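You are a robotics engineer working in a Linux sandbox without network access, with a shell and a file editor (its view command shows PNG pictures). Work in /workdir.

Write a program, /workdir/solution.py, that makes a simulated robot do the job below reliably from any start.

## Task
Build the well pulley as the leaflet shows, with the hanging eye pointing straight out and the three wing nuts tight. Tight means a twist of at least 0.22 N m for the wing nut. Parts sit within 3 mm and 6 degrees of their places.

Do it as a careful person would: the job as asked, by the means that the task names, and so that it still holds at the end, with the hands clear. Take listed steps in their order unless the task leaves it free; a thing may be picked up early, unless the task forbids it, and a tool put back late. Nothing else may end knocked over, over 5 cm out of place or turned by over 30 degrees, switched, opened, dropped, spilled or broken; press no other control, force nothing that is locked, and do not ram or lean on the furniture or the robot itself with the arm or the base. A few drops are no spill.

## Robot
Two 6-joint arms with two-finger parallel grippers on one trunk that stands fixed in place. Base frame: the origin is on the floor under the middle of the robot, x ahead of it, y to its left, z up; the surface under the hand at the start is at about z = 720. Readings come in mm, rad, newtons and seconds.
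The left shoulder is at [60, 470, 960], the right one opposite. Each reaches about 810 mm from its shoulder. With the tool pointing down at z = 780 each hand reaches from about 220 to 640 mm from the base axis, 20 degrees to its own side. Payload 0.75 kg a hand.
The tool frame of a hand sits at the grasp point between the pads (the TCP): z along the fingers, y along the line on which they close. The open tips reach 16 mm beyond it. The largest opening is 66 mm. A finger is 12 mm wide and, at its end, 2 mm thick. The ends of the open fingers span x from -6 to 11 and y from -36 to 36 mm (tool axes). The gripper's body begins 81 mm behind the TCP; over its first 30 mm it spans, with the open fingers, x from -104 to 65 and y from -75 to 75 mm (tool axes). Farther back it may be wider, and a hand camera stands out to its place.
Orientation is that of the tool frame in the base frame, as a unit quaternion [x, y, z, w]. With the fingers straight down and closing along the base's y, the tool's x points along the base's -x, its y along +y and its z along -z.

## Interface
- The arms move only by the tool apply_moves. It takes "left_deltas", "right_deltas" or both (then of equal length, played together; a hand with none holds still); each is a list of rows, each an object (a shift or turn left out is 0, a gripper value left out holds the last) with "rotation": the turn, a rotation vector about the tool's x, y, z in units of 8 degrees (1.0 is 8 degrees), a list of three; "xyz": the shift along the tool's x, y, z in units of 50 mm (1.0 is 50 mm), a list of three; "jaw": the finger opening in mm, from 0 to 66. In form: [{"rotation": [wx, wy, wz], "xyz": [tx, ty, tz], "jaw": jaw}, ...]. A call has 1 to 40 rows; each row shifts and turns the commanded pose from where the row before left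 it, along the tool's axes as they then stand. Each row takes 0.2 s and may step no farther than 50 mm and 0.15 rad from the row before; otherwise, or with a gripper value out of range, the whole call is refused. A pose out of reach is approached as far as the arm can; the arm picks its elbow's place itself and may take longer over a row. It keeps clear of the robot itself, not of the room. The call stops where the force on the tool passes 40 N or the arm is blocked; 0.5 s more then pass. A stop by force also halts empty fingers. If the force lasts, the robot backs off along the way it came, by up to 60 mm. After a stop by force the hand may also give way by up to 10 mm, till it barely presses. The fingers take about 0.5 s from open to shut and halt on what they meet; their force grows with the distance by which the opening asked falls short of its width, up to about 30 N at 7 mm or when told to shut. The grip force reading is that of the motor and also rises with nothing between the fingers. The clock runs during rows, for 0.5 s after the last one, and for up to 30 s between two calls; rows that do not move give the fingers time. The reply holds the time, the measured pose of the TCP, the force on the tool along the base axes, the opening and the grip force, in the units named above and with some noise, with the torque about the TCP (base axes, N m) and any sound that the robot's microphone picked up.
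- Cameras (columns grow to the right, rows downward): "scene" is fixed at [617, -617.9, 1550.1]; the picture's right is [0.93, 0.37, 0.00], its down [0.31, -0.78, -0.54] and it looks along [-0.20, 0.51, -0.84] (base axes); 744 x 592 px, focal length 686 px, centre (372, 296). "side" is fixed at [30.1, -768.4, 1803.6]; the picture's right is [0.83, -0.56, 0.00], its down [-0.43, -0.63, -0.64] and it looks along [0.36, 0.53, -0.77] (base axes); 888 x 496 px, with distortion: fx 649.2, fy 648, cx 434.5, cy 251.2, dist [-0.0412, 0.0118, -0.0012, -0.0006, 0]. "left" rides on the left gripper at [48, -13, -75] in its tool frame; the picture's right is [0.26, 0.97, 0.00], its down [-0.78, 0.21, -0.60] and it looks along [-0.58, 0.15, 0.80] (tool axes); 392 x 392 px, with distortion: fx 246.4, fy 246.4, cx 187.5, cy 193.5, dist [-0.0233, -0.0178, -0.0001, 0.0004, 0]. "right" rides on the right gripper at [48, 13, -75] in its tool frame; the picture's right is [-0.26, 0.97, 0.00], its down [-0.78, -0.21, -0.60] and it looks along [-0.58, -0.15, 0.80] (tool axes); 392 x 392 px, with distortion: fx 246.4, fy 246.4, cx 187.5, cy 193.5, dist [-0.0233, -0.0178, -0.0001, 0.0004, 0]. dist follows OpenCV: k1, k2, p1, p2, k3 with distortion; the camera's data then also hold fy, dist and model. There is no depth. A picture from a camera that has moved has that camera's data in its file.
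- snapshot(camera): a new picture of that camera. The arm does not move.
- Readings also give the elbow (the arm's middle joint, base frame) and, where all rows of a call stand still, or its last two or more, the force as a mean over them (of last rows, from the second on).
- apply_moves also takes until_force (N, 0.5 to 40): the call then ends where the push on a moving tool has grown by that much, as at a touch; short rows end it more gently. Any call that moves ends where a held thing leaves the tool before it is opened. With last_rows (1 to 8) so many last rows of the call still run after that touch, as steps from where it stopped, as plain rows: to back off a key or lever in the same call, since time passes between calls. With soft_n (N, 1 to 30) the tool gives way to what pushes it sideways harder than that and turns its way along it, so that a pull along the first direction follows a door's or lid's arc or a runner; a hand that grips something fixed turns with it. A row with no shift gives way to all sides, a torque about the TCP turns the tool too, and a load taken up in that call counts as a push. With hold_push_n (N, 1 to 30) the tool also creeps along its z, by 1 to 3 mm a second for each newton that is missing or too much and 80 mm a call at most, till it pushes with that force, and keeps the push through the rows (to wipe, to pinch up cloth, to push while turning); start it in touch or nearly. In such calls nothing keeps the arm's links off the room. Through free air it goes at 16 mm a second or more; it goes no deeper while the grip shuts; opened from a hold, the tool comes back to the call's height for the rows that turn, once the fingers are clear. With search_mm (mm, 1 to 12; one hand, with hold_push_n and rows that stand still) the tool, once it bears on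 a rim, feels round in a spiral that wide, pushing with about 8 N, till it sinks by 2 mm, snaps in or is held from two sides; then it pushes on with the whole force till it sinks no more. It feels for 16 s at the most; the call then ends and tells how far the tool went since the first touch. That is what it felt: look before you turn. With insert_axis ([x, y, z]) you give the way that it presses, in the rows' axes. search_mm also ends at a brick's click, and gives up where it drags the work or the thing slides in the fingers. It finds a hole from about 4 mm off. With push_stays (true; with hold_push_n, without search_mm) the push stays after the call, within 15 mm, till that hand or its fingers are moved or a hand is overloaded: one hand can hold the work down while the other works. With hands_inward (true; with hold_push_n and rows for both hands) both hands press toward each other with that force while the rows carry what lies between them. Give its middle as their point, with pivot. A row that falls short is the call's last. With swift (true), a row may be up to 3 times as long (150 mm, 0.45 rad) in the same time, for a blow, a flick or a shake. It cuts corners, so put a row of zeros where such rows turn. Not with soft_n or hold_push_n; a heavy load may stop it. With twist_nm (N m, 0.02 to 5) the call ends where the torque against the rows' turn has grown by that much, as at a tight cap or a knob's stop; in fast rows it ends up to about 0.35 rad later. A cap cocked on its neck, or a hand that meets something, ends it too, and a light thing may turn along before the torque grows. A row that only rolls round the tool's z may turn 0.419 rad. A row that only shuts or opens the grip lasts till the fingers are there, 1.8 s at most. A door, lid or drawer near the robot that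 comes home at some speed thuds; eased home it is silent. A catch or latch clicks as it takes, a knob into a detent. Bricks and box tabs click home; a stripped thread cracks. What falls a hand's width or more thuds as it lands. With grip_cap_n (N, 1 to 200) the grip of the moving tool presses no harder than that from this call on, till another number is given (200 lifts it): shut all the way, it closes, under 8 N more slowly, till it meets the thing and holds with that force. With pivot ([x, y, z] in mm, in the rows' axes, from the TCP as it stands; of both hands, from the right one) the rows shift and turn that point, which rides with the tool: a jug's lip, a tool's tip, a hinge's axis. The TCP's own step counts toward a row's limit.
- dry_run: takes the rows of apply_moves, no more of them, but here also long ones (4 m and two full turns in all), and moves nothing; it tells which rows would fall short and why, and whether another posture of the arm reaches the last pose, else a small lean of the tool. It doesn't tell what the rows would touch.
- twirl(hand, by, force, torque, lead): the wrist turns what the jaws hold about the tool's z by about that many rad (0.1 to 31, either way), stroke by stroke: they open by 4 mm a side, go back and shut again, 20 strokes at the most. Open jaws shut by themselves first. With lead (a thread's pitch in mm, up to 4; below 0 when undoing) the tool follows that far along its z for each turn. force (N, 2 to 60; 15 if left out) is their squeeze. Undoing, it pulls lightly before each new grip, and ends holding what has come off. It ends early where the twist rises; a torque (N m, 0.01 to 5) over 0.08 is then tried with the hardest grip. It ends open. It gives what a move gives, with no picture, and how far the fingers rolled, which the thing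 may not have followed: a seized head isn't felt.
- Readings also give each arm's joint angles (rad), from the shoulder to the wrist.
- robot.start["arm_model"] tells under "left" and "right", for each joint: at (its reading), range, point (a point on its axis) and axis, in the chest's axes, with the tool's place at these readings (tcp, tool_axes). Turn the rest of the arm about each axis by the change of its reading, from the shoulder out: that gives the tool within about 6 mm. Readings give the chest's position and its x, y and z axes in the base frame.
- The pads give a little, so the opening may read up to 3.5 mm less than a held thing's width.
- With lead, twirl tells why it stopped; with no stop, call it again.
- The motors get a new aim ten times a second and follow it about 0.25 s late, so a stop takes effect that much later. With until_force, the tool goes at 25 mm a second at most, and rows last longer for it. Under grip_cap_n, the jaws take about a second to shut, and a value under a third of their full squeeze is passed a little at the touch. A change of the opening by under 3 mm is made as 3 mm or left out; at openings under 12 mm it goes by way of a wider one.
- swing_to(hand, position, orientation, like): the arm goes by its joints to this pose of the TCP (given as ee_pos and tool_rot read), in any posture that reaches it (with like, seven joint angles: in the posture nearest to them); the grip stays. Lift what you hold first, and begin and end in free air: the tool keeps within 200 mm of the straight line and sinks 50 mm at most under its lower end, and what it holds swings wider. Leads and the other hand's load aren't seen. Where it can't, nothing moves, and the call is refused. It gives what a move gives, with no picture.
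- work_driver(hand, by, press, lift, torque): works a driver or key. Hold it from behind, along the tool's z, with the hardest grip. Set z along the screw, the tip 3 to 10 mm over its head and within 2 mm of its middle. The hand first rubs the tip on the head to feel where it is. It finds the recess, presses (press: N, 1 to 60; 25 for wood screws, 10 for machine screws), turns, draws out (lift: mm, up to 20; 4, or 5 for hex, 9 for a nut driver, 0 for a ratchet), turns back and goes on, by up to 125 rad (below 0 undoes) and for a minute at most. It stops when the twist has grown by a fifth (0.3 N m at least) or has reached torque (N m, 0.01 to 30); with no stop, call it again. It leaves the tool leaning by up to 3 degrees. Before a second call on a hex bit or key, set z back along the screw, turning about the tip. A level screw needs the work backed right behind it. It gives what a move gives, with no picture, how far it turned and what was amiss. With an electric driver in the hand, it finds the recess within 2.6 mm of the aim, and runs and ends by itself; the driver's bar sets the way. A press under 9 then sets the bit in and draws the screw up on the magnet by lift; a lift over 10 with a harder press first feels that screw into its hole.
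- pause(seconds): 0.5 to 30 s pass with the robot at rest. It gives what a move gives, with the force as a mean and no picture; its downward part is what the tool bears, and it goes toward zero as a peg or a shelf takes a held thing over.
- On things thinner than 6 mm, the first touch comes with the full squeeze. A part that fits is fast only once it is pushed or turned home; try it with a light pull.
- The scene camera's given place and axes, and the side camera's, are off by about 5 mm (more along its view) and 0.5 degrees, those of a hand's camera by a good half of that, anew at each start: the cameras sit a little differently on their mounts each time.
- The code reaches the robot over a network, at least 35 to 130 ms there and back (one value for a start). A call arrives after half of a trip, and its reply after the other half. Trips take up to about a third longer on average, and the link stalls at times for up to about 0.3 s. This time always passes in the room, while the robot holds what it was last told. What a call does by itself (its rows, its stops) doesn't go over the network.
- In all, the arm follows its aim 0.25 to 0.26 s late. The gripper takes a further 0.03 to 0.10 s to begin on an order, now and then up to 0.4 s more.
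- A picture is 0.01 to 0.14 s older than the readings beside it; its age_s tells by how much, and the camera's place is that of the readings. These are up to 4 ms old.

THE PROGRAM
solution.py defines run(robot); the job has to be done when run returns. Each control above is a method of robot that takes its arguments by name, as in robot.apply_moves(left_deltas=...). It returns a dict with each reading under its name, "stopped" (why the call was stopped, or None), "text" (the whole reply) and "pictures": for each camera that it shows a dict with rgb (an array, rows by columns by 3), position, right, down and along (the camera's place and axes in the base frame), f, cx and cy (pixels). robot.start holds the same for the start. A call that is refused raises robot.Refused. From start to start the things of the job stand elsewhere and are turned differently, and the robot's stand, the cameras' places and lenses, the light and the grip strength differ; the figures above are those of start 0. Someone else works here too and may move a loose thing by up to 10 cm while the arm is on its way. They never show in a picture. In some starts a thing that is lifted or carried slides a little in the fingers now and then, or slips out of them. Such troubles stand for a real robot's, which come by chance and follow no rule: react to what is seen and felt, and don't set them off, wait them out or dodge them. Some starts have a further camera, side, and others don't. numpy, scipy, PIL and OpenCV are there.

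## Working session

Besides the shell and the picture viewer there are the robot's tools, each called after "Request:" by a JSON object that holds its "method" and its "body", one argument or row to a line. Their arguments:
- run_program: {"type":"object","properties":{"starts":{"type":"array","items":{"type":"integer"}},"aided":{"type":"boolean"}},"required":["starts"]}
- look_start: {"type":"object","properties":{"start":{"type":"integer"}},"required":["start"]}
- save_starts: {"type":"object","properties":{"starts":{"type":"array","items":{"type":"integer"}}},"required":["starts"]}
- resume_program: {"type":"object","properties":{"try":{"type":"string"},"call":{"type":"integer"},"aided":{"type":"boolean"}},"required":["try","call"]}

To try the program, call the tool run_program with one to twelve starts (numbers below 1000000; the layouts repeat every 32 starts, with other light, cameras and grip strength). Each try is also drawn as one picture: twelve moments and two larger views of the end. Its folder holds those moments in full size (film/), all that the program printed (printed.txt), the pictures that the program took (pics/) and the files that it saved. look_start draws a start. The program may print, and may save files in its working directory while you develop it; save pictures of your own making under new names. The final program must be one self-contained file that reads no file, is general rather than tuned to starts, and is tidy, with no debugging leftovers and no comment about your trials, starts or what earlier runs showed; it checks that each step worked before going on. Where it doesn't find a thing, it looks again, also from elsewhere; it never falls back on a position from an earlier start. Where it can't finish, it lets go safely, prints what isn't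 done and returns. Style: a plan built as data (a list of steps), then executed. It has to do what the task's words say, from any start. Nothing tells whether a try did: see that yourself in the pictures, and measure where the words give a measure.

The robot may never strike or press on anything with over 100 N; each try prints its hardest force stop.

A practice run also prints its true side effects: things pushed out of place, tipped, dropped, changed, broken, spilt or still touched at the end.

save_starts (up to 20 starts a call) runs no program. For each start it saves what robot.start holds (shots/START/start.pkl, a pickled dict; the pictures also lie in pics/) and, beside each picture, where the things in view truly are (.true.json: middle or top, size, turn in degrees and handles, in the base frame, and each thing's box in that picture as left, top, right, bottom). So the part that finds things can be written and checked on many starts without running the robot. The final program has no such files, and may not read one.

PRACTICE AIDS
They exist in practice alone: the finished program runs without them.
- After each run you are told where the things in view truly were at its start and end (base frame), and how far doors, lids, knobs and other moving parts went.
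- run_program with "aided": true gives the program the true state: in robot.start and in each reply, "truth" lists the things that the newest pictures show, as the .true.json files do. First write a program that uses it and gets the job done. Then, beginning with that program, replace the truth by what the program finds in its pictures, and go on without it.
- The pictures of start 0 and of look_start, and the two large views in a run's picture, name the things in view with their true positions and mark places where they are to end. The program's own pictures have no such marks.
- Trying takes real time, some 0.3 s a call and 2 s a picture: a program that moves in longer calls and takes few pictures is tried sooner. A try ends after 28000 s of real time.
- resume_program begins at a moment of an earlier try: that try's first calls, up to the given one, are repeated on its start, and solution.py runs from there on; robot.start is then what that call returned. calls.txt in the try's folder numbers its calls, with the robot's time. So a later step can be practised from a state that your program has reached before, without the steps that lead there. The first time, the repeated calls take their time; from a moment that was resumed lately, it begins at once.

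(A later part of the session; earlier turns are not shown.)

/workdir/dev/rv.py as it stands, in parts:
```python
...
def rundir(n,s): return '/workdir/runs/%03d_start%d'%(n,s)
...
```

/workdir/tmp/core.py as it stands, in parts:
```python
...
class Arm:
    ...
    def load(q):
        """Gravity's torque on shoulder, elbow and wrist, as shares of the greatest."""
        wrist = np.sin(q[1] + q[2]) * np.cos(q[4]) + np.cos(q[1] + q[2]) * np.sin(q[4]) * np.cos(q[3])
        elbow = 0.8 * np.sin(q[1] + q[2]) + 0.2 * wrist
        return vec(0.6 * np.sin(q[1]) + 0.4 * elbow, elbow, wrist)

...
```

```bash
cd /workdir/dev; cat > q42.py <<'E'
from rv import *
st=int(sys.argv[1])
T=pickle.load(open(rundir(27,st)+'/traces.pkl','rb'))
for i,(al,h,rows) in enumerate(T):
    if len(sys.argv)>2 and i not in eval(sys.argv[2]): continue
    print('--- trace',i,al,h,len(rows))
    for r in rows: print('%4d P%2.0f T%5.2f D%5.2f Fz%5.1f nut%7.1f base%7.1f xy %5.1f %6.1f z%.1f q5 %5.1f w%.1f t%.1f F %.0f %.0f'%r)
E
python3 q42.py 133 | head -330
```

```text
--- trace 0 75.0 right 14
 659 P28 T 0.05 D 0.03 Fz 11.6 nut  -32.0 base  -93.0 xy 455.0  -40.0 z787.3 q5  18.3 w14.4 t0.4 F 7 6
 660 P28 T 0.06 D-0.00 Fz 13.9 nut  -33.0 base  -93.0 xy 455.0  -40.0 z787.0 q5  18.5 w14.4 t0.4 F 8 5
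 661 P28 T 0.06 D 0.02 Fz 13.3 nut  -33.0 base  -93.0 xy 455.0  -40.0 z787.0 q5  18.4 w14.4 t0.4 F 3 1
 662 P28 T 0.06 D 0.01 Fz 13.5 nut  -33.0 base  -93.0 xy 455.0  -40.0 z786.1 q5  18.4 w14.4 t0.4 F 5 5
 663 P28 T 0.07 D 0.01 Fz 15.3 nut  -33.0 base  -93.0 xy 455.0  -40.0 z783.4 q5  18.4 w14.6 t0.5 F 2 2
 664 P24 T 0.32 D 0.26 Fz 20.6 nut  -33.0 base  -93.0 xy 455.0  -40.0 z783.3 q5  20.8 w14.6 t0.5 F 3 4
 665 P24 T 0.36 D 0.30 Fz 19.9 nut  -35.0 base  -93.0 xy 455.0  -40.0 z783.4 q5  24.0 w14.8 t0.6 F -3 -3
 666 P24 T 0.39 D 0.33 Fz 23.4 nut  -37.0 base  -94.0 xy 455.0  -40.0 z783.7 q5  27.3 w14.8 t0.7 F 2 0
 667 P24 T 0.42 D 0.31 Fz 24.1 nut  -39.0 base  -94.0 xy 455.0  -40.0 z783.7 q5  29.6 w14.8 t0.7 F 2 -1
 668 P24 T 0.37 D 0.34 Fz 22.0 nut  -41.0 base  -94.0 xy 455.0  -40.0 z783.7 q5  31.8 w14.9 t0.6 F -0 -0
 669 P24 T 0.52 D 0.38 Fz 21.0 nut  -43.0 base  -94.0 xy 455.0  -40.0 z783.7 q5  33.9 w14.9 t0.8 F -6 -6
 670 P24 T 0.46 D 0.43 Fz 20.4 nut  -45.0 base  -94.0 xy 456.0  -40.0 z783.7 q5  35.9 w14.9 t0.8 F -6 -7
 671 P24 T 0.55 D 0.44 Fz 26.0 nut  -46.0 base  -95.0 xy 456.0  -40.0 z783.5 q5  38.1 w14.9 t0.9 F 4 3
 672 P24 T 0.62 D 0.50 Fz 25.7 nut  -48.0 base  -95.0 xy 456.0  -40.0 z783.5 q5  40.1 w14.9 t0.9 F -2 -2
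--- trace 1 75.0 right 36
 694 P26 T-0.09 D 0.00 Fz 13.6 nut  -49.0 base  -94.0 xy 456.0  -41.0 z787.0 q5  19.0 w14.4 t0.2 F 2 3
 695 P26 T-0.08 D-0.01 Fz 14.0 nut  -49.0 base  -94.0 xy 456.0  -41.0 z785.8 q5  19.1 w14.6 t0.3 F 6 6
 696 P26 T-0.12 D-0.08 Fz 13.4 nut  -49.0 base  -94.0 xy 456.0  -41.0 z785.7 q5  19.5 w14.6 t0.2 F 1 1
 697 P26 T-0.12 D-0.07 Fz 13.3 nut  -49.0 base  -94.0 xy 456.0  -41.0 z783.9 q5  19.4 w14.6 t0.2 F 3 2
 698 P26 T-0.12 D-0.05 Fz 16.5 nut  -49.0 base  -94.0 xy 456.0  -41.0 z782.9 q5  19.3 w14.6 t0.2 F 0 -1
 699 P26 T-0.16 D-0.03 Fz 23.3 nut  -49.0 base  -94.0 xy 456.0  -41.0 z782.9 q5  19.3 w14.6 t0.3 F 9 9
 700 P24 T-0.24 D-0.18 Fz 16.6 nut  -48.0 base  -94.0 xy 455.0  -41.0 z782.9 q5  16.9 w14.6 t0.3 F -4 -4
 701 P24 T-0.29 D-0.22 Fz 25.0 nut  -47.0 base  -94.0 xy 455.0  -41.0 z783.0 q5  14.3 w14.8 t0.4 F 10 10
 702 P24 T-0.30 D-0.33 Fz 20.8 nut  -46.0 base  -94.0 xy 455.0  -41.0 z783.0 q5  12.0 w14.8 t0.5 F -1 -2
 703 P24 T-0.26 D-0.24 Fz 20.1 nut  -46.0 base  -94.0 xy 455.0  -41.0 z783.1 q5   8.7 w14.9 t0.6 F -4 -6
 704 P24 T-0.17 D-0.18 Fz 25.5 nut  -45.0 base  -94.0 xy 455.0  -41.0 z783.1 q5   5.6 w14.9 t0.5 F -2 -3
 705 P24 T-0.18 D-0.10 Fz 21.7 nut  -46.0 base  -93.0 xy 455.0  -41.0 z783.2 q5   2.3 w15.1 t0.7 F -5 -8
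 706 P24 T-0.19 D-0.17 Fz 23.0 nut  -46.0 base  -93.0 xy 454.0  -41.0 z783.3 q5  -0.2 w14.9 t0.8 F -6 -8
 707 P24 T-0.17 D-0.11 Fz 23.3 nut  -46.0 base  -93.0 xy 454.0  -41.0 z783.2 q5  -3.3 w14.9 t0.9 F -6 -7
 708 P24 T-0.13 D-0.15 Fz 24.7 nut  -46.0 base  -93.0 xy 454.0  -41.0 z783.2 q5  -5.9 w14.9 t0.9 F -2 -4
 709 P24 T-0.15 D-0.13 Fz 27.1 nut  -45.0 base  -93.0 xy 454.0  -41.0 z783.1 q5  -8.9 w14.8 t0.9 F 2 0
 710 P24 T-0.09 D-0.05 Fz  8.3 nut  -45.0 base  -93.0 xy 454.0  -41.0 z782.9 q5 -12.1 w14.6 t0.9 F 3 2
 711 P24 T-0.10 D-0.06 Fz 32.4 nut  -45.0 base  -93.0 xy 454.0  -41.0 z783.2 q5 -14.9 w14.4 t0.7 F 5 3
 712 P24 T-0.03 D-0.05 Fz 11.6 nut  -45.0 base  -93.0 xy 454.0  -41.0 z783.0 q5 -17.8 w14.2 t0.6 F 4 3
 713 P24 T-0.17 D-0.13 Fz 32.4 nut  -45.0 base  -93.0 xy 454.0  -41.0 z783.2 q5 -20.2 w14.2 t0.3 F 4 3
 714 P24 T-0.12 D-0.07 Fz  3.0 nut  -45.0 base  -93.0 xy 454.0  -41.0 z783.1 q5 -23.4 w14.0 t0.5 F -3 -3
 715 P24 T-0.29 D-0.24 Fz 31.7 nut  -45.0 base  -93.0 xy 454.0  -41.0 z783.3 q5 -25.3 w14.2 t0.5 F 3 0
 716 P24 T-0.21 D-0.20 Fz  9.8 nut  -44.0 base  -93.0 xy 454.0  -41.0 z782.9 q5 -28.4 w14.4 t0.5 F 1 -0
 717 P24 T-0.34 D-0.28 Fz 35.0 nut  -45.0 base  -92.0 xy 454.0  -41.0 z783.2 q5 -30.8 w14.6 t0.4 F 9 7
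 718 P24 T-0.27 D-0.27 Fz  7.6 nut  -45.0 base  -92.0 xy 454.0  -41.0 z783.0 q5 -33.7 w14.8 t0.2 F 2 2
 719 P24 T-0.42 D-0.29 Fz 34.3 nut  -43.0 base  -92.0 xy 453.0  -41.0 z783.3 q5 -36.5 w14.8 t0.2 F 11 8
 720 P24 T-0.23 D-0.17 Fz  3.1 nut  -40.0 base  -92.0 xy 453.0  -42.0 z783.1 q5 -40.0 w14.9 t0.3 F 1 1
 721 P24 T-0.34 D-0.22 Fz 31.2 nut  -37.0 base  -92.0 xy 452.0  -42.0 z783.2 q5 -42.5 w14.9 t0.2 F 10 9
 722 P24 T-0.24 D-0.13 Fz  6.9 nut  -34.0 base  -92.0 xy 452.0  -42.0 z783.0 q5 -45.8 w14.9 t0.3 F -1 -1
 723 P24 T-0.25 D-0.12 Fz 32.2 nut  -32.0 base  -91.0 xy 452.0  -42.0 z783.3 q5 -48.7 w14.9 t0.2 F 2 1
 724 P24 T-0.19 D-0.17 Fz  9.3 nut  -28.0 base  -91.0 xy 452.0  -42.0 z783.0 q5 -51.4 w14.8 t0.4 F 7 5
 725 P24 T-0.37 D-0.27 Fz 35.1 nut  -26.0 base  -91.0 xy 452.0  -42.0 z783.4 q5 -53.7 w14.8 t0.3 F 7 3
 726 P24 T-0.12 D-0.13 Fz 11.0 nut  -22.0 base  -91.0 xy 452.0  -42.0 z783.0 q5 -57.2 w14.8 t0.3 F 13 10
 727 P24 T-0.19 D-0.17 Fz 31.2 nut  -20.0 base  -91.0 xy 452.0  -42.0 z783.4 q5 -59.9 w14.8 t0.4 F 5 1
 728 P24 T-0.10 D-0.12 Fz 10.3 nut  -16.0 base  -91.0 xy 452.0  -42.0 z783.0 q5 -63.0 w14.8 t0.6 F -8 -8
 729 P24 T-0.11 D-0.14 Fz 33.6 nut  -13.0 base  -91.0 xy 452.0  -42.0 z783.5 q5 -65.8 w14.8 t0.7 F -6 -9
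--- trace 2 75.0 right 36
 756 P26 T-0.07 D-0.02 Fz 10.8 nut  -11.0 base  -91.0 xy 452.0  -42.0 z786.6 q5 -17.4 w14.2 t0.2 F 5 4
 757 P26 T-0.10 D-0.04 Fz 13.7 nut  -10.0 base  -91.0 xy 452.0  -42.0 z786.1 q5 -17.3 w14.2 t0.3 F 4 3
 758 P26 T-0.02 D-0.01 Fz 14.4 nut   -9.0 base  -91.0 xy 452.0  -42.0 z786.0 q5 -17.4 w14.2 t0.4 F 5 3
 759 P26 T-0.04 D-0.01 Fz 14.2 nut   -8.0 base  -91.0 xy 452.0  -42.0 z783.5 q5 -17.4 w14.2 t0.3 F -3 -3
 760 P26 T-0.07 D-0.03 Fz 18.1 nut   -8.0 base  -91.0 xy 452.0  -42.0 z783.3 q5 -17.3 w14.0 t0.3 F 1 0
 761 P26 T-0.07 D-0.01 Fz 21.7 nut   -8.0 base  -91.0 xy 452.0  -42.0 z783.3 q5 -17.4 w14.0 t0.4 F 5 4
 762 P24 T-0.11 D-0.08 Fz 22.7 nut   -5.0 base  -91.0 xy 452.0  -42.0 z783.3 q5 -20.1 w14.0 t0.4 F 9 8
 763 P24 T-0.14 D-0.11 Fz 23.2 nut   -3.0 base  -91.0 xy 452.0  -42.0 z783.3 q5 -22.9 w14.0 t0.3 F 9 7
 764 P24 T-0.12 D-0.16 Fz 22.2 nut    0.0 base  -91.0 xy 451.0  -42.0 z783.3 q5 -25.4 w14.0 t0.4 F 5 4
 765 P24 T-0.14 D-0.14 Fz 17.7 nut    3.0 base  -91.0 xy 451.0  -42.0 z783.3 q5 -28.4 w14.0 t0.5 F -2 -4
 766 P24 T-0.11 D-0.12 Fz 20.4 nut    6.0 base  -91.0 xy 451.0  -42.0 z783.3 q5 -31.3 w14.0 t0.5 F -2 -3
 767 P24 T-0.17 D-0.13 Fz 24.0 nut    9.0 base  -91.0 xy 451.0  -42.0 z783.3 q5 -34.1 w14.0 t0.5 F 2 0
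 768 P24 T-0.23 D-0.14 Fz 26.9 nut   11.0 base  -91.0 xy 451.0  -42.0 z783.2 q5 -36.9 w14.0 t0.4 F 10 6
 769 P24 T-0.17 D-0.14 Fz 26.1 nut   14.0 base  -91.0 xy 451.0  -42.0 z783.2 q5 -39.8 w14.0 t0.4 F 9 7
 770 P24 T-0.15 D-0.13 Fz 23.1 nut   17.0 base  -91.0 xy 451.0  -42.0 z783.3 q5 -42.7 w14.0 t0.3 F 1 -1
 771 P24 T-0.13 D-0.08 Fz 22.3 nut   20.0 base  -91.0 xy 451.0  -42.0 z783.4 q5 -45.8 w14.0 t0.3 F 2 0
 772 P24 T-0.11 D-0.11 Fz 25.0 nut   23.0 base  -91.0 xy 451.0  -42.0 z783.3 q5 -48.5 w14.0 t0.4 F 4 1
 773 P24 T-0.15 D-0.16 Fz 25.3 nut   24.0 base  -90.0 xy 451.0  -42.0 z783.3 q5 -51.1 w14.2 t0.4 F 4 1
 774 P24 T-0.12 D-0.09 Fz 24.7 nut   28.0 base  -90.0 xy 451.0  -42.0 z783.3 q5 -54.3 w14.2 t0.3 F 1 0
 775 P24 T-0.13 D-0.12 Fz 24.9 nut   30.0 base  -90.0 xy 450.0  -42.0 z783.3 q5 -57.0 w14.0 t0.3 F 5 2
 776 P24 T-0.15 D-0.09 Fz 24.5 nut   33.0 base  -90.0 xy 450.0  -42.0 z783.4 q5 -60.0 w14.2 t0.4 F 4 1
 777 P24 T-0.08 D-0.13 Fz 23.8 nut   36.0 base  -90.0 xy 450.0  -42.0 z783.5 q5 -62.6 w14.2 t0.5 F 5 2
 778 P24 T-0.15 D-0.17 Fz 25.1 nut   39.0 base  -90.0 xy 450.0  -42.0 z783.5 q5 -65.3 w14.2 t0.5 F 6 3
 779 P24 T-0.11 D-0.13 Fz 23.7 nut   42.0 base  -90.0 xy 450.0  -42.0 z783.5 q5 -68.3 w14.2 t0.4 F 4 1
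 780 P24 T-0.06 D-0.09 Fz 23.0 nut   45.0 base  -90.0 xy 450.0  -42.0 z783.5 q5 -71.4 w14.2 t0.4 F 2 1
 781 P24 T-0.10 D-0.17 Fz 23.9 nut   47.0 base  -90.0 xy 450.0  -42.0 z783.5 q5 -73.8 w14.0 t0.4 F -2 -3
 782 P24 T-0.10 D-0.09 Fz 23.9 nut   50.0 base  -90.0 xy 450.0  -42.0 z783.5 q5 -77.1 w14.2 t0.5 F 4 1
 783 P24 T-0.13 D-0.12 Fz 25.1 nut   53.0 base  -90.0 xy 450.0  -42.0 z783.5 q5 -79.8 w14.0 t0.4 F 5 2
 784 P24 T-0.11 D-0.15 Fz 24.6 nut   56.0 base  -90.0 xy 450.0  -42.0 z783.5 q5 -82.5 w14.0 t0.5 F 10 7
 785 P24 T-0.13 D-0.10 Fz 25.0 nut   59.0 base  -90.0 xy 450.0  -42.0 z783.5 q5 -85.6 w14.0 t0.3 F 10 7
 786 P24 T-0.16 D-0.16 Fz 25.7 nut   62.0 base  -90.0 xy 450.0  -42.0 z783.5 q5 -88.1 w14.0 t0.3 F 7 3
 787 P24 T-0.09 D-0.16 Fz 23.9 nut   65.0 base  -90.0 xy 450.0  -42.0 z783.5 q5 -91.0 w14.0 t0.4 F 5 2
 788 P24 T-0.13 D-0.09 Fz 25.3 nut   68.0 base  -90.0 xy 450.0  -42.0 z783.5 q5 -94.2 w14.0 t0.4 F 4 2
 789 P24 T-0.16 D-0.17 Fz 26.1 nut   71.0 base  -90.0 xy 450.0  -42.0 z783.5 q5 -96.6 w14.0 t0.4 F 5 3
 790 P24 T-0.15 D-0.13 Fz 24.8 nut   74.0 base  -90.0 xy 450.0  -42.0 z783.5 q5 -99.7 w14.0 t0.4 F 5 2
 791 P24 T-0.12 D-0.12 Fz 25.3 nut   76.0 base  -90.0 xy 450.0  -42.0 z783.5 q5 -102.6 w14.0 t0.4 F 4 2
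--- trace 3 75.0 right 98
 816 P26 T-0.03 D 0.03 Fz  8.1 nut   77.0 base  -90.0 xy 449.0  -42.0 z790.0 q5 -106.8 w14.2 t0.4 F -1 -2
 817 P26 T-0.08 D-0.01 Fz 10.0 nut   78.0 base  -90.0 xy 449.0  -42.0 z789.9 q5 -106.6 w14.2 t0.3 F -5 -5
 818 P26 T-0.03 D-0.01 Fz 14.0 nut   79.0 base  -90.0 xy 449.0  -42.0 z789.4 q5 -106.6 w14.0 t0.3 F -5 -5
 819 P26 T-0.05 D 0.03 Fz 14.1 nut   80.0 base  -90.0 xy 449.0  -42.0 z788.6 q5 -106.8 w14.0 t0.4 F 3 2
 820 P26 T-0.04 D-0.01 Fz 14.2 nut   80.0 base  -90.0 xy 449.0  -42.0 z785.9 q5 -106.7 w14.2 t0.4 F 6 5
 821 P26 T-0.02 D-0.03 Fz 15.8 nut   81.0 base  -90.0 xy 449.0  -42.0 z783.7 q5 -106.6 w14.2 t0.5 F 7 4
 822 P26 T-0.07 D 0.01 Fz 23.5 nut   81.0 base  -90.0 xy 449.0  -42.0 z783.6 q5 -106.7 w14.0 t0.5 F 4 4
 823 P24 T 0.14 D 0.16 Fz 21.4 nut   78.0 base  -90.0 xy 449.0  -42.0 z783.5 q5 -104.4 w14.2 t0.5 F 3 2
 824 P24 T 0.06 D 0.14 Fz 18.9 nut   77.0 base  -91.0 xy 449.0  -42.0 z783.5 q5 -101.5 w14.2 t0.7 F -2 -2
 825 P24 T 0.07 D 0.20 Fz 26.2 nut   75.0 base  -91.0 xy 449.0  -42.0 z783.6 q5 -98.9 w14.2 t0.5 F 9 8
 826 P24 T 0.09 D 0.16 Fz 22.0 nut   72.0 base  -91.0 xy 449.0  -42.0 z783.8 q5 -95.8 w14.2 t0.5 F -2 -2
 827 P24 T 0.04 D 0.12 Fz 20.8 nut   69.0 base  -91.0 xy 449.0  -42.0 z783.7 q5 -92.8 w14.0 t0.7 F -2 -3
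 828 P24 T 0.06 D 0.16 Fz 24.3 nut   66.0 base  -91.0 xy 449.0  -42.0 z783.6 q5 -90.1 w14.2 t0.5 F 2 -0
 829 P24 T 0.07 D 0.18 Fz 24.6 nut   64.0 base  -91.0 xy 449.0  -42.0 z783.8 q5 -87.4 w14.2 t0.7 F -3 -5
 830 P24 T 0.07 D 0.13 Fz 23.0 nut   61.0 base  -91.0 xy 449.0  -42.0 z783.8 q5 -84.2 w14.2 t0.6 F -3 -3
 831 P24 T-0.25 D-0.19 Fz 27.4 nut   62.0 base  -91.0 xy 449.0  -42.0 z783.8 q5 -85.9 w14.0 t0.6 F 2 -1
 832 P24 T-0.14 D-0.01 Fz 10.8 nut   66.0 base  -91.0 xy 449.0  -42.0 z783.5 q5 -89.7 w14.0 t0.7 F 10 9
 833 P24 T-0.19 D-0.14 Fz 25.3 nut   68.0 base  -91.0 xy 449.0  -42.0 z783.9 q5 -91.9 w14.0 t0.6 F 2 -0
 834 P24 T-0.13 D-0.10 Fz 25.6 nut   71.0 base  -91.0 xy 449.0  -42.0 z783.8 q5 -95.0 w14.0 t0.7 F -1 -1
 835 P24 T-0.13 D-0.12 Fz 25.6 nut   74.0 base  -91.0 xy 449.0  -42.0 z783.7 q5 -97.8 w14.0 t0.6 F -0 -2
 836 P24 T-0.12 D-0.08 Fz 25.4 nut   76.0 base  -91.0 xy 449.0  -42.0 z783.7 q5 -100.8 w14.0 t0.6 F -0 -1
 837 P24 T-0.14 D-0.16 Fz 26.4 nut   77.0 base  -90.0 xy 448.0  -42.0 z783.9 q5 -103.3 w14.0 t0.5 F 2 1
 838 P24 T-0.15 D-0.10 Fz 27.9 nut   80.0 base  -90.0 xy 448.0  -42.0 z783.9 q5 -106.4 w14.0 t0.6 F 6 4
 839 P 8 T-0.07 D-0.05 Fz  4.7 nut   80.0 base  -90.0 xy 448.0  -42.0 z783.6 q5 -106.7 w14.0 t0.7 F -1 -0
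 840 P12 T-0.07 D-0.07 Fz 24.2 nut   80.0 base  -90.0 xy 448.0  -42.0 z783.9 q5 -106.6 w14.0 t0.6 F 0 -2
 841 P 8 T-0.07 D-0.06 Fz  2.9 nut   80.0 base  -90.0 xy 448.0  -42.0 z783.6 q5 -106.7 w14.0 t0.7 F -1 -2
 842 P12 T-0.10 D-0.06 Fz 29.0 nut   80.0 base  -90.0 xy 448.0  -42.0 z783.8 q5 -106.7 w14.0 t0.5 F 10 7
 843 P 8 T-0.02 D-0.01 Fz  4.8 nut   81.0 base  -91.0 xy 448.0  -42.0 z783.3 q5 -106.9 w14.0 t0.6 F 7 6
 844 P12 T-0.11 D-0.04 Fz 25.2 nut   81.0 base  -91.0 xy 448.0  -42.0 z783.8 q5 -106.7 w14.0 t0.4 F 15 13
 845 P 8 T-0.05 D-0.03 Fz  3.8 nut   81.0 base  -91.0 xy 448.0  -43.0 z783.4 q5 -106.8 w14.0 t0.4 F 10 8
 846 P12 T-0.10 D-0.05 Fz 24.2 nut   81.0 base  -91.0 xy 448.0  -43.0 z783.5 q5 -106.7 w14.0 t0.4 F 11 10
 847 P10 T 0.07 D 0.10 Fz  4.8 nut   79.0 base  -91.0 xy 448.0  -43.0 z783.0 q5 -104.1 w14.0 t0.5 F 8 5
 848 P10 T 0.06 D 0.12 Fz 20.8 nut   77.0 base  -91.0 xy 448.0  -43.0 z783.8 q5 -101.3 w14.2 t0.7 F -7 -8
 849 P10 T 0.07 D 0.12 Fz  1.9 nut   74.0 base  -91.0 xy 448.0  -43.0 z783.4 q5 -98.5 w14.0 t0.8 F 4 1
 850 P10 T 0.01 D 0.12 Fz 22.2 nut   71.0 base  -91.0 xy 448.0  -43.0 z783.8 q5 -95.6 w14.2 t0.7 F 5 3
 851 P10 T 0.14 D 0.11 Fz  0.7 nut   69.0 base  -91.0 xy 448.0  -43.0 z783.5 q5 -92.7 w14.2 t0.8 F -6 -8
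 852 P10 T 0.04 D 0.13 Fz 23.4 nut   66.0 base  -91.0 xy 448.0  -43.0 z783.7 q5 -90.0 w14.2 t0.7 F -2 -2
 853 P10 T 0.15 D 0.13 Fz  2.7 nut   63.0 base  -91.0 xy 448.0  -43.0 z783.5 q5 -87.1 w14.0 t0.8 F -2 -3
 854 P10 T 0.03 D 0.10 Fz 20.6 nut   61.0 base  -91.0 xy 447.0  -43.0 z783.7 q5 -84.1 w14.2 t0.8 F -2 -2
 855 P 8 T 0.02 D 0.08 Fz  2.4 nut   60.0 base  -91.0 xy 448.0  -43.0 z783.2 q5 -84.0 w14.0 t0.9 F -1 -1
 856 P12 T 0.00 D 0.10 Fz 27.3 nut   60.0 base  -91.0 xy 448.0  -43.0 z783.6 q5 -84.1 w14.2 t0.7 F -0 -1
 857 P 8 T-0.00 D 0.11 Fz  5.1 nut   61.0 base  -91.0 xy 448.0  -43.0 z783.2 q5 -84.1 w14.0 t0.9 F 4 4
 858 P12 T-0.04 D 0.10 Fz 24.8 nut   61.0 base  -91.0 xy 448.0  -43.0 z783.6 q5 -84.1 w14.0 t0.7 F -1 -3
 859 P 8 T 0.05 D 0.08 Fz -0.8 nut   61.0 base  -91.0 xy 448.0  -43.0 z783.2 q5 -84.0 w14.0 t0.8 F -3 -3
 860 P12 T-0.01 D 0.07 Fz 23.5 nut   61.0 base  -91.0 xy 448.0  -43.0 z783.5 q5 -84.0 w14.0 t0.8 F 5 3
 861 P 8 T 0.03 D 0.08 Fz  0.2 nut   61.0 base  -92.0 xy 447.0  -43.0 z783.4 q5 -84.0 w14.0 t1.1 F -2 -1
 862 P12 T 0.03 D 0.06 Fz 22.8 nut   61.0 base  -92.0 xy 447.0  -43.0 z783.7 q5 -83.9 w14.0 t1.1 F -7 -8
 863 P10 T-0.12 D-0.09 Fz -0.1 nut   64.0 base  -92.0 xy 447.0  -43.0 z783.4 q5 -86.4 w14.0 t1.1 F -2 -5
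 864 P10 T-0.19 D-0.18 Fz 25.3 nut   66.0 base  -92.0 xy 447.0  -43.0 z783.6 q5 -88.8 w14.0 t1.0 F -0 -3
 865 P10 T-0.07 D-0.17 Fz  6.8 nut   69.0 base  -92.0 xy 447.0  -43.0 z783.2 q5 -91.7 w14.0 t0.8 F 6 4
 866 P10 T-0.18 D-0.08 Fz 19.3 nut   72.0 base  -92.0 xy 447.0  -43.0 z783.3 q5 -95.0 w14.0 t0.8 F -0 -0
 867 P10 T-0.03 D-0.03 Fz  0.3 nut   75.0 base  -92.0 xy 447.0  -43.0 z782.9 q5 -98.1 w14.0 t0.8 F -2 -3
 868 P10 T-0.19 D-0.11 Fz 19.7 nut   77.0 base  -92.0 xy 447.0  -43.0 z783.4 q5 -100.6 w14.0 t0.8 F -5 -6
 869 P10 T-0.05 D-0.03 Fz  0.5 nut   80.0 base  -91.0 xy 447.0  -43.0 z783.0 q5 -103.8 w14.0 t0.9 F -1 -1
 870 P10 T-0.17 D-0.19 Fz 23.5 nut   82.0 base  -91.0 xy 447.0  -43.0 z783.2 q5 -105.9 w14.0 t0.7 F 2 1
 871 P 0 T-0.03 D-0.08 Fz  2.6 nut   82.0 base  -91.0 xy 447.0  -43.0 z782.8 q5 -106.4 w14.0 t0.7 F -1 -1
 872 P 2 T 0.06 D 0.05 Fz 17.4 nut   80.0 base  -91.0 xy 447.0  -43.0 z783.2 q5 -103.8 w14.0 t0.8 F -7 -8
 873 P 2 T 0.04 D 0.03 Fz  0.7 nut   77.0 base  -91.0 xy 447.0  -43.0 z782.8 q5 -100.8 w14.0 t0.8 F 6 5
< truncated lines 149-183 >
...0.0 base  -91.0 xy 449.0  -43.0 z783.6 q5 -92.9 w14.2 t0.5 F 6 5
 909 P31 T 0.07 D 0.22 Fz 30.6 nut   67.0 base  -91.0 xy 449.0  -43.0 z783.6 q5 -90.3 w14.2 t0.6 F 0 -1
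 910 P31 T 0.02 D 0.10 Fz 32.8 nut   64.0 base  -91.0 xy 449.0  -43.0 z783.6 q5 -86.9 w14.2 t0.5 F 3 3
 911 P31 T 0.07 D 0.12 Fz 27.8 nut   61.0 base  -91.0 xy 449.0  -43.0 z783.6 q5 -84.1 w14.2 t0.5 F -4 -3
 912 P33 T 0.02 D 0.06 Fz 37.1 nut   61.0 base  -91.0 xy 449.0  -43.0 z783.6 q5 -83.8 w14.2 t0.5 F 6 3
 913 P29 T 0.04 D 0.09 Fz  8.3 nut   61.0 base  -91.0 xy 449.0  -43.0 z783.4 q5 -83.9 w14.2 t0.7 F -2 -2
--- trace 4 75.0 right 46
 942 P28 T-0.06 D-0.02 Fz 11.1 nut   62.0 base  -92.0 xy 449.0  -43.0 z786.8 q5 -89.2 w14.2 t0.3 F -1 -2
 943 P28 T-0.10 D-0.04 Fz 12.8 nut   63.0 base  -92.0 xy 449.0  -43.0 z786.6 q5 -89.2 w14.2 t0.2 F 0 -0
 944 P28 T-0.01 D-0.03 Fz 14.1 nut   64.0 base  -92.0 xy 449.0  -43.0 z785.9 q5 -89.2 w14.2 t0.2 F 2 2
 945 P28 T-0.04 D-0.06 Fz 14.9 nut   64.0 base  -92.0 xy 449.0  -43.0 z783.7 q5 -89.1 w14.2 t0.3 F 4 4
 946 P28 T-0.08 D-0.08 Fz 16.0 nut   64.0 base  -92.0 xy 449.0  -43.0 z782.8 q5 -89.0 w14.2 t0.1 F 2 0
 947 P24 T 0.07 D 0.07 Fz 21.5 nut   62.0 base  -92.0 xy 449.0  -43.0 z782.8 q5 -86.1 w14.2 t0.1 F 5 2
 948 P24 T 0.06 D 0.09 Fz 17.8 nut   59.0 base  -92.0 xy 449.0  -43.0 z782.8 q5 -82.8 w14.2 t0.4 F -8 -9
 949 P24 T 0.09 D 0.08 Fz 24.5 nut   56.0 base  -92.0 xy 449.0  -43.0 z782.9 q5 -79.3 w14.2 t0.2 F 6 5
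 950 P24 T 0.07 D 0.09 Fz 22.0 nut   53.0 base  -92.0 xy 449.0  -43.0 z782.9 q5 -75.9 w14.2 t0.3 F -3 -3
 951 P24 T 0.08 D 0.13 Fz 20.9 nut   50.0 base  -92.0 xy 449.0  -43.0 z783.1 q5 -72.7 w14.2 t0.2 F -2 -4
 952 P24 T 0.06 D 0.10 Fz 23.5 nut   47.0 base  -92.0 xy 449.0  -43.0 z783.1 q5 -69.1 w14.2 t0.2 F -1 -2
 953 P24 T 0.11 D 0.12 Fz 19.6 nut   43.0 base  -92.0 xy 449.0  -43.0 z783.1 q5 -65.8 w14.2 t0.2 F -7 -6
 954 P24 T 0.09 D 0.12 Fz 21.3 nut   40.0 base  -92.0 xy 449.0  -43.0 z783.3 q5 -62.3 w14.2 t0.3 F -4 -4
 955 P24 T 0.09 D 0.07 Fz 23.8 nut   36.0 base  -92.0 xy 449.0  -43.0 z783.3 q5 -58.7 w14.2 t0.2 F 2 2
 956 P24 T 0.12 D 0.14 Fz 23.8 nut   33.0 base  -92.0 xy 449.0  -43.0 z783.3 q5 -55.6 w14.2 t0.3 F -4 -4
 957 P24 T 0.09 D 0.10 Fz 21.2 nut   30.0 base  -92.0 xy 449.0  -43.0 z783.3 q5 -52.0 w14.2 t0.2 F -5 -4
 958 P24 T 0.10 D 0.15 Fz 22.0 nut   26.0 base  -92.0 xy 449.0  -43.0 z783.4 q5 -48.8 w14.2 t0.3 F -4 -4
 959 P24 T 0.07 D 0.12 Fz 24.2 nut   24.0 base  -93.0 xy 450.0  -43.0 z783.4 q5 -45.2 w14.2 t0.3 F -6 -5
 960 P24 T 0.05 D 0.01 Fz 21.7 nut   20.0 base  -93.0 xy 450.0  -43.0 z783.4 q5 -41.2 w14.2 t0.2 F -6 -4
 961 P24 T 0.03 D 0.11 Fz 20.7 nut   17.0 base  -93.0 xy 450.0  -43.0 z783.4 q5 -38.3 w14.2 t0.1 F -6 -5
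 962 P24 T 0.08 D 0.12 Fz 22.7 nut   14.0 base  -93.0 xy 450.0  -43.0 z783.3 q5 -34.9 w14.2 t0.3 F -8 -7
 963 P24 T 0.06 D 0.12 Fz 23.7 nut   10.0 base  -93.0 xy 450.0  -43.0 z783.2 q5 -31.5 w14.2 t0.2 F -1 -1
 964 P24 T 0.10 D 0.08 Fz 21.9 nut    6.0 base  -93.0 xy 450.0  -43.0 z783.3 q5 -27.8 w14.2 t0.3 F -8 -7
 965 P24 T 0.06 D 0.14 Fz 24.9 nut    3.0 base  -93.0 xy 450.0  -43.0 z783.2 q5 -24.7 w14.2 t0.4 F -3 -1
 966 P24 T 0.12 D 0.09 Fz 25.3 nut    0.0 base  -93.0 xy 450.0  -43.0 z783.1 q5 -21.0 w14.2 t0.4 F -1 -0
 967 P24 T 0.07 D 0.08 Fz 24.3 nut   -4.0 base  -93.0 xy 450.0  -43.0 z783.2 q5 -17.6 w14.2 t0.4 F -2 -1
 968 P24 T 0.01 D 0.00 Fz 25.4 nut   -7.0 base  -93.0 xy 450.0  -43.0 z783.1 q5 -13.8 w14.2 t0.3 F -0 -0
 969 P24 T 0.06 D 0.06 Fz 24.9 nut  -11.0 base  -93.0 xy 450.0  -43.0 z783.2 q5 -10.6 w14.2 t0.3 F -2 -1
 970 P24 T 0.03 D 0.04 Fz 22.8 nut  -14.0 base  -93.0 xy 450.0  -43.0 z783.3 q5  -7.1 w14.2 t0.4 F -8 -5
 971 P24 T 0.04 D 0.09 Fz 25.9 nut  -17.0 base  -93.0 xy 450.0  -43.0 z783.4 q5  -3.9 w14.2 t0.3 F -2 -3
 972 P24 T 0.08 D 0.10 Fz 26.0 nut  -20.0 base  -94.0 xy 450.0  -43.0 z783.5 q5  -0.6 w14.2 t0.4 F -3 -2
 973 P24 T 0.03 D 0.03 Fz 25.2 nut  -23.0 base  -94.0 xy 450.0  -43.0 z783.5 q5   3.2 w14.2 t0.3 F -1 0
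 974 P24 T 0.17 D 0.10 Fz 23.2 nut  -26.0 base  -94.0 xy 451.0  -43.0 z783.6 q5   6.3 w14.2 t0.3 F -8 -8
 975 P24 T 0.08 D 0.10 Fz 23.6 nut  -28.0 base  -94.0 xy 451.0  -43.0 z783.5 q5   9.7 w14.2 t0.3 F -2 0
 976 P24 T 0.15 D 0.18 Fz 25.3 nut  -30.0 base  -94.0 xy 451.0  -43.0 z783.5 q5  12.7 w14.2 t0.3 F -2 -1
 977 P24 T 0.22 D 0.19 Fz 24.3 nut  -33.0 base  -94.0 xy 451.0  -43.0 z783.4 q5  16.1 w14.2 t0.3 F -3 -2
 978 P24 T 0.18 D 0.12 Fz 22.4 nut  -36.0 base  -94.0 xy 451.0  -43.0 z783.3 q5  19.9 w14.2 t0.2 F -8 -6
 979 P24 T 0.31 D 0.19 Fz 23.2 nut  -38.0 base  -95.0 xy 451.0  -43.0 z783.3 q5  22.9 w14.2 t0.1 F -9 -7
 980 P24 T 0.28 D 0.21 Fz 24.7 nut  -41.0 base  -95.0 xy 452.0  -43.0 z783.3 q5  26.3 w14.4 t0.2 F -7 -5
 981 P24 T 0.30 D 0.20 Fz 25.0 nut  -44.0 base  -95.0 xy 452.0  -43.0 z783.3 q5  29.7 w14.4 t0.0 F -10 -7
 982 P24 T 0.35 D 0.27 Fz 25.8 nut  -46.0 base  -95.0 xy 452.0  -43.0 z783.3 q5  32.8 w14.6 t0.0 F -4 -4
 983 P24 T 0.36 D 0.27 Fz 24.5 nut  -48.0 base  -95.0 xy 452.0  -43.0 z783.4 q5  35.1 w14.6 t0.1 F -8 -8
 984 P24 T 0.36 D 0.30 Fz 26.0 nut  -49.0 base  -96.0 xy 453.0  -43.0 z783.3 q5  37.2 w14.6 t0.2 F 0 -0
 985 P24 T 0.37 D 0.33 Fz 25.0 nut  -51.0 base  -96.0 xy 453.0  -43.0 z783.3 q5  39.3 w14.8 t0.1 F -1 -0
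 986 P24 T 0.39 D 0.30 Fz 25.0 nut  -53.0 base  -96.0 xy 453.0  -43.0 z783.3 q5  41.7 w14.8 t0.1 F -3 -2
 987 P24 T 0.39 D 0.31 Fz 27.2 nut  -55.0 base  -96.0 xy 454.0  -43.0 z783.1 q5  43.9 w14.8 t0.1 F -2 -0
--- trace 5 75.0 right 27
1006 P28 T-0.04 D-0.03 Fz 10.8 nut  -54.0 base  -97.0 xy 454.0  -43.0 z786.7 q5  31.6 w14.2 t0.8 F -1 -2
1007 P28 T-0.07 D-0.05 Fz 12.6 nut  -54.0 base  -97.0 xy 454.0  -43.0 z786.5 q5  31.7 w14.2 t0.8 F 3 4
1008 P28 T-0.08 D-0.09 Fz 13.3 nut  -55.0 base  -96.0 xy 454.0  -43.0 z786.1 q5  31.9 w14.2 t1.0 F -2 -2
1009 P28 T-0.14 D-0.09 Fz 14.9 nut  -55.0 base  -96.0 xy 454.0  -43.0 z785.8 q5  31.9 w14.2 t0.9 F 5 5
1010 P28 T-0.13 D-0.05 Fz 14.9 nut  -55.0 base  -96.0 xy 454.0  -43.0 z783.2 q5  31.7 w14.2 t1.0 F 6 6
1011 P24 T 0.06 D 0.09 Fz 19.0 nut  -54.0 base  -97.0 xy 454.0  -43.0 z782.7 q5  34.7 w14.0 t0.8 F 2 1
1012 P24 T 0.24 D 0.21 Fz 22.6 nut  -55.0 base  -97.0 xy 454.0  -43.0 z782.8 q5  37.6 w14.2 t0.8 F 9 7
1013 P24 T 0.28 D 0.24 Fz 23.5 nut  -55.0 base  -97.0 xy 454.0  -43.0 z782.8 q5  40.9 w14.2 t0.7 F 10 6
1014 P24 T 0.27 D 0.22 Fz 22.3 nut  -55.0 base  -98.0 xy 455.0  -43.0 z782.9 q5  44.4 w14.6 t0.7 F 4 2
1015 P24 T 0.39 D 0.31 Fz 22.9 nut  -56.0 base  -98.0 xy 455.0  -43.0 z782.9 q5  47.4 w14.8 t0.6 F 1 1
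1016 P24 T 0.39 D 0.37 Fz 23.5 nut  -56.0 base  -99.0 xy 455.0  -43.0 z782.9 q5  49.4 w14.8 t0.6 F 4 2
1017 P24 T 0.40 D 0.35 Fz 23.1 nut  -58.0 base  -99.0 xy 456.0  -43.0 z782.9 q5  51.8 w14.8 t0.5 F 1 -0
1018 P24 T 0.43 D 0.34 Fz 23.7 nut  -59.0 base -100.0 xy 456.0  -43.0 z783.0 q5  54.2 w14.8 t0.5 F -0 0
1019 P24 T 0.41 D 0.33 Fz 23.1 nut  -62.0 base -100.0 xy 457.0  -43.0 z783.0 q5  56.5 w14.8 t0.5 F 1 0
1020 P24 T 0.38 D 0.34 Fz 23.7 nut  -63.0 base -101.0 xy 457.0  -43.0 z783.0 q5  58.8 w14.8 t0.5 F 1 1
1021 P24 T 0.41 D 0.32 Fz 23.7 nut  -65.0 base -101.0 xy 457.0  -43.0 z783.0 q5  61.2 w14.8 t0.4 F 2 -0
1022 P24 T 0.40 D 0.31 Fz 25.2 nut  -66.0 base -102.0 xy 458.0  -43.0 z783.0 q5  63.5 w14.8 t0.4 F 3 4
1023 P24 T 0.45 D 0.36 Fz 25.4 nut  -68.0 base -102.0 xy 458.0  -43.0 z782.8 q5  65.6 w14.8 t0.4 F 3 3
1024 P24 T 0.47 D 0.43 Fz 25.0 nut  -69.0 base -103.0 xy 459.0  -43.0 z782.8 q5  67.5 w14.8 t0.4 F 2 4
1025 P24 T 0.53 D 0.43 Fz 25.9 nut  -72.0 base -103.0 xy 459.0  -43.0 z782.8 q5  69.8 w14.8 t0.4 F 3 4
1026 P24 T 0.49 D 0.49 Fz 26.7 nut  -73.0 base -104.0 xy 460.0  -43.0 z782.7 q5  71.8 w14.9 t0.5 F 5 6
1027 P24 T 0.43 D 0.37 Fz 22.3 nut  -74.0 base -105.0 xy 461.0  -43.0 z782.8 q5  74.7 w14.9 t0.3 F -3 -4
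1028 P24 T 0.50 D 0.41 Fz 26.0 nut  284.0 base -105.0 xy 462.0  -43.0 z782.6 q5  76.8 w14.9 t0.2 F 2 2
1029 P24 T 0.48 D 0.43 Fz 24.9 nut  284.0 base -107.0 xy 463.0  -44.0 z782.7 q5  79.0 w14.9 t0.3 F 6 7
1030 P24 T 0.53 D 0.43 Fz 24.8 nut  283.0 base -108.0 xy 465.0  -44.0 z782.7 q5  81.3 w14.9 t0.4 F 4 3
1031 P24 T 0.52 D 0.47 Fz 26.6 nut  281.0 base -109.0 xy 466.0  -44.0 z782.7 q5  83.4 w14.9 t0.4 F 2 2
1032 P24 T 0.48 D 0.47 Fz 24.4 nut  280.0 base -110.0 xy 468.0  -45.0 z782.9 q5  85.7 w14.9 t0.3 F 2 4
--- trace 6 0 right 34
1174 P28 T 0.03 D 0.03 Fz  5.1 nut   56.0 base -111.0 xy 467.0  -45.0 z788.2 q5 -54.6 w14.2 t4.6 F 0 -0
1175 P28 T 0.09 D 0.04 Fz  9.2 nut   56.0 base -111.0 xy 467.0  -45.0 z788.2 q5 -54.6 w14.2 t4.6 F 3 2
1176 P28 T 0.06 D 0.07 Fz 11.5 nut   56.0 base -111.0 xy 467.0  -45.0 z788.2 q5 -54.8 w14.2 t4.6 F 7 6
1177 P28 T 0.14 D 0.06 Fz 13.1 nut   56.0 base -111.0 xy 467.0  -45.0 z786.7 q5 -54.7 w14.2 t4.4 F -5 -6
1178 P28 T 0.07 D 0.04 Fz 15.6 nut   56.0 base -111.0 xy 467.0  -45.0 z784.6 q5 -54.6 w14.2 t4.2 F 7 7
1179 P24 T 0.11 D 0.11 Fz 17.0 nut   53.0 base -111.0 xy 466.0  -45.0 z784.5 q5 -51.1 w14.2 t4.3 F -3 -5
1180 P24 T 0.13 D 0.10 Fz 22.8 nut   50.0 base -111.0 xy 466.0  -45.0 z784.4 q5 -47.5 w14.2 t4.2 F 7 6
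1181 P24 T 0.17 D 0.19 Fz  9.0 nut   47.0 base -111.0 xy 466.0  -46.0 z784.0 q5 -44.4 w14.2 t4.6 F 17 17
1182 P24 T 0.16 D 0.18 Fz 23.7 nut   43.0 base -111.0 xy 466.0  -46.0 z784.4 q5 -40.7 w14.2 t4.5 F 4 0
1183 P24 T 0.19 D 0.17 Fz 10.4 nut   41.0 base -112.0 xy 466.0  -46.0 z783.9 q5 -37.1 w14.2 t4.4 F 18 16
1184 P24 T 0.15 D 0.20 Fz 24.2 nut   39.0 base -112.0 xy 466.0  -46.0 z784.4 q5 -33.6 w14.2 t4.4 F 2 0
1185 P24 T 0.21 D 0.20 Fz 26.6 nut   37.0 base -112.0 xy 466.0  -46.0 z784.2 q5 -30.0 w14.4 t4.3 F 4 1
1186 P24 T 0.27 D 0.28 Fz 27.3 nut   36.0 base -112.0 xy 466.0  -46.0 z784.2 q5 -26.8 w14.6 t4.2 F 1 -3
1187 P24 T 0.26 D 0.26 Fz  9.1 nut   32.0 base -112.0 xy 466.0  -46.0 z783.8 q5 -23.1 w14.6 t4.2 F -0 -2
1188 P24 T 0.23 D 0.24 Fz 26.5 nut   29.0 base -112.0 xy 466.0  -46.0 z784.2 q5 -19.4 w14.6 t3.8 F -7 -11
1189 P24 T 0.30 D 0.30 Fz 27.7 nut   26.0 base -112.0 xy 466.0  -46.0 z784.1 q5 -16.1 w14.6 t3.8 F -5 -8
1190 P24 T 0.27 D 0.26 Fz 12.5 nut   23.0 base -112.0 xy 465.0  -46.0 z783.8 q5 -12.3 w14.6 t3.7 F -5 -9
1191 P24 T 0.25 D 0.26 Fz 36.3 nut   20.0 base -112.0 xy 465.0  -46.0 z784.4 q5  -8.7 w14.6 t3.8 F 15 12
1192 P24 T 0.29 D 0.28 Fz 15.4 nut   17.0 base -112.0 xy 465.0  -46.0 z783.9 q5  -5.2 w14.8 t3.9 F 3 2
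1193 P24 T 0.29 D 0.33 Fz 29.2 nut   14.0 base -112.0 xy 465.0  -46.0 z784.3 q5  -1.9 w14.8 t3.9 F -7 -12
1194 P24 T 0.33 D 0.35 Fz 17.0 nut   10.0 base -112.0 xy 465.0  -46.0 z783.9 q5   1.6 w14.8 t4.0 F 5 1
1195 P24 T 0.38 D 0.32 Fz 30.5 nut    8.0 base -112.0 xy 465.0  -46.0 z784.2 q5   4.1 w14.8 t3.9 F -4 -8
1196 P24 T 0.33 D 0.31 Fz 14.7 nut    7.0 base -113.0 xy 465.0  -46.0 z783.8 q5   6.5 w14.9 t3.6 F 0 -4
1197 P24 T 0.34 D 0.34 Fz 29.2 nut    5.0 base -113.0 xy 465.0  -46.0 z784.0 q5   8.7 w14.9 t3.7 F -6 -11
1198 P24 T 0.35 D 0.34 Fz 15.4 nut    3.0 base -113.0 xy 465.0  -46.0 z783.6 q5  11.1 w14.9 t3.6 F 7 3
1199 P24 T 0.37 D 0.37 Fz 29.7 nut    1.0 base -113.0 xy 465.0  -46.0 z783.9 q5  13.3 w14.9 t3.6 F -1 -5
1200 P24 T 0.47 D 0.38 Fz 19.2 nut   -1.0 base -113.0 xy 464.0  -46.0 z783.7 q5  15.6 w14.9 t3.7 F 10 7
1201 P24 T 0.48 D 0.41 Fz 29.6 nut   -2.0 base -114.0 xy 464.0  -46.0 z784.0 q5  17.8 w14.9 t3.6 F -10 -17
1202 P24 T 0.42 D 0.41 Fz 19.9 nut   -4.0 base -114.0 xy 464.0  -46.0 z783.6 q5  20.1 w14.9 t3.6 F 8 4
1203 P24 T 0.44 D 0.44 Fz 31.2 nut   -6.0 base -114.0 xy 464.0  -46.0 z784.0 q5  22.3 w14.9 t3.5 F -4 -10
1204 P24 T 0.41 D 0.39 Fz 15.1 nut   -7.0 base -115.0 xy 464.0  -46.0 z783.6 q5  24.9 w14.9 t3.5 F 4 -1
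1205 P24 T 0.36 D 0.36 Fz 28.4 nut  -10.0 base -115.0 xy 464.0  -46.0 z784.0 q5  27.4 w14.9 t3.6 F -6 -11
1206 P24 T 0.46 D 0.42 Fz 27.0 nut  -11.0 base -115.0 xy 463.0  -46.0 z783.9 q5  29.4 w15.1 t3.4 F -8 -14
1207 P24 T 0.48 D 0.44 Fz 30.0 nut  -13.0 base -115.0 xy 463.0  -46.0 z783.8 q5  31.6 w15.1 t3.4 F -3 -8
--- trace 7 0 right 12
1230 P28 T 0.01 D 0.04 Fz 14.2 nut  -13.0 base -118.0 xy 463.0  -48.0 z787.2 q5  29.8 w14.8 t3.9 F 8 7
1231 P28 T 0.06 D 0.05 Fz 14.6 nut  -13.0 base -118.0 xy 463.0  -48.0 z787.4 q5  29.7 w14.8 t4.0 F 1 1
1232 P28 T 0.09 D 0.08 Fz 15.8 nut  -13.0 base -118.0 xy 463.0  -48.0 z787.4 q5  29.6 w14.8 t4.0 F 4 3
1233 P28 T 0.12 D 0.08 Fz 17.4 nut  -13.0 base -118.0 xy 463.0  -48.0 z787.2 q5  29.6 w14.8 t4.0 F 5 4
1234 P28 T 0.11 D 0.05 Fz 17.5 nut  -13.0 base -118.0 xy 463.0  -48.0 z786.6 q5  29.7 w14.8 t3.8 F -4 -4
1235 P28 T 0.04 D 0.05 Fz 18.1 nut  -13.0 base -118.0 xy 463.0  -48.0 z785.3 q5  29.8 w14.8 t3.6 F 3 4
1236 P28 T 0.05 D 0.08 Fz 23.2 nut  -13.0 base -118.0 xy 463.0  -48.0 z783.9 q5  29.6 w14.9 t3.7 F 4 3
1237 P24 T 0.31 D 0.35 Fz 11.4 nut  -13.0 base -118.0 xy 463.0  -48.0 z783.6 q5  32.1 w15.1 t3.8 F 15 16
1238 P24 T 0.38 D 0.41 Fz 24.3 nut  -15.0 base -118.0 xy 463.0  -48.0 z784.1 q5  35.3 w15.3 t3.8 F -1 -1
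1239 P24 T 0.30 D 0.37 Fz 13.6 nut  -18.0 base -118.0 xy 463.0  -48.0 z783.3 q5  39.1 w15.5 t3.8 F 10 11
1240 P24 T 0.30 D 0.32 Fz 33.2 nut  -21.0 base -118.0 xy 462.0  -48.0 z784.0 q5  41.7 w15.3 t3.8 F 10 11
1241 P24 T 0.51 D 0.51 Fz 13.5 nut  -21.0 base -118.0 xy 463.0  -48.0 z783.6 q5  43.2 w15.5 t4.0 F 14 14
--- trace 8 0 right 14
1269 P28 T-0.06 D-0.01 Fz  5.3 nut  -22.0 base -117.0 xy 461.0  -48.0 z788.2 q5  23.2 w14.2 t2.7 F -10 -11
1270 P28 T-0.09 D-0.01 Fz 10.8 nut  -22.0 base -117.0 xy 461.0  -48.0 z788.1 q5  23.3 w14.2 t2.7 F -3 -1
1271 P28 T-0.08 D-0.03 Fz 14.6 nut  -22.0 base -117.0 xy 461.0  -48.0 z788.1 q5  23.3 w14.2 t2.7 F 1 2
1272 P28 T-0.13 D-0.11 Fz 14.0 nut  -22.0 base -117.0 xy 461.0  -48.0 z787.2 q5  23.7 w14.2 t2.7 F 2 2
1273 P28 T-0.15 D-0.11 Fz 19.2 nut  -22.0 base -117.0 xy 461.0  -48.0 z783.9 q5  23.7 w14.2 t2.7 F 9 10
1274 P24 T 0.16 D 0.18 Fz 21.6 nut  -22.0 base -117.0 xy 461.0  -48.0 z783.9 q5  26.0 w14.2 t2.8 F 10 9
1275 P24 T 0.14 D 0.13 Fz  6.0 nut  -22.0 base -117.0 xy 461.0  -48.0 z783.6 q5  29.8 w14.2 t2.7 F 16 16
1276 P24 T 0.30 D 0.23 Fz 21.1 nut  -22.0 base -117.0 xy 461.0  -48.0 z784.0 q5  32.8 w14.4 t2.9 F 2 1
1277 P24 T 0.31 D 0.26 Fz 18.2 nut  -22.0 base -117.0 xy 460.0  -48.0 z783.8 q5  36.3 w14.8 t2.9 F 1 -1
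1278 P24 T 0.24 D 0.21 Fz 19.5 nut  -23.0 base -117.0 xy 460.0  -48.0 z783.9 q5  40.0 w14.9 t2.8 F -4 -5
1279 P24 T 0.41 D 0.35 Fz 25.9 nut  -22.0 base -118.0 xy 460.0  -48.0 z783.8 q5  42.9 w15.1 t2.8 F 9 8
1280 P24 T 0.53 D 0.39 Fz 26.0 nut  -23.0 base -118.0 xy 460.0  -48.0 z783.8 q5  45.0 w15.5 t2.7 F 7 6
1281 P24 T 0.53 D 0.42 Fz 24.6 nut  -25.0 base -118.0 xy 460.0  -48.0 z783.8 q5  47.2 w15.5 t2.8 F 5 2
1282 P24 T 0.55 D 0.41 Fz 19.1 nut  -27.0 base -118.0 xy 460.0  -48.0 z783.8 q5  49.6 w15.7 t2.5 F -3 -6
--- trace 9 0 right 11
1303 P32 T-0.06 D-0.01 Fz  7.5 nut  -27.0 base -117.0 xy 459.0  -49.0 z788.2 q5  28.0 w14.2 t2.7 F -3 -2
1304 P32 T-0.06 D-0.04 Fz 13.7 nut  -27.0 base -117.0 xy 459.0  -49.0 z787.7 q5  28.2 w14.2 t2.8 F 6 7
1305 P32 T-0.04 D-0.04 Fz 13.2 nut  -27.0 base -117.0 xy 459.0  -49.0 z787.8 q5  28.2 w14.2 t2.8 F -10 -9
```

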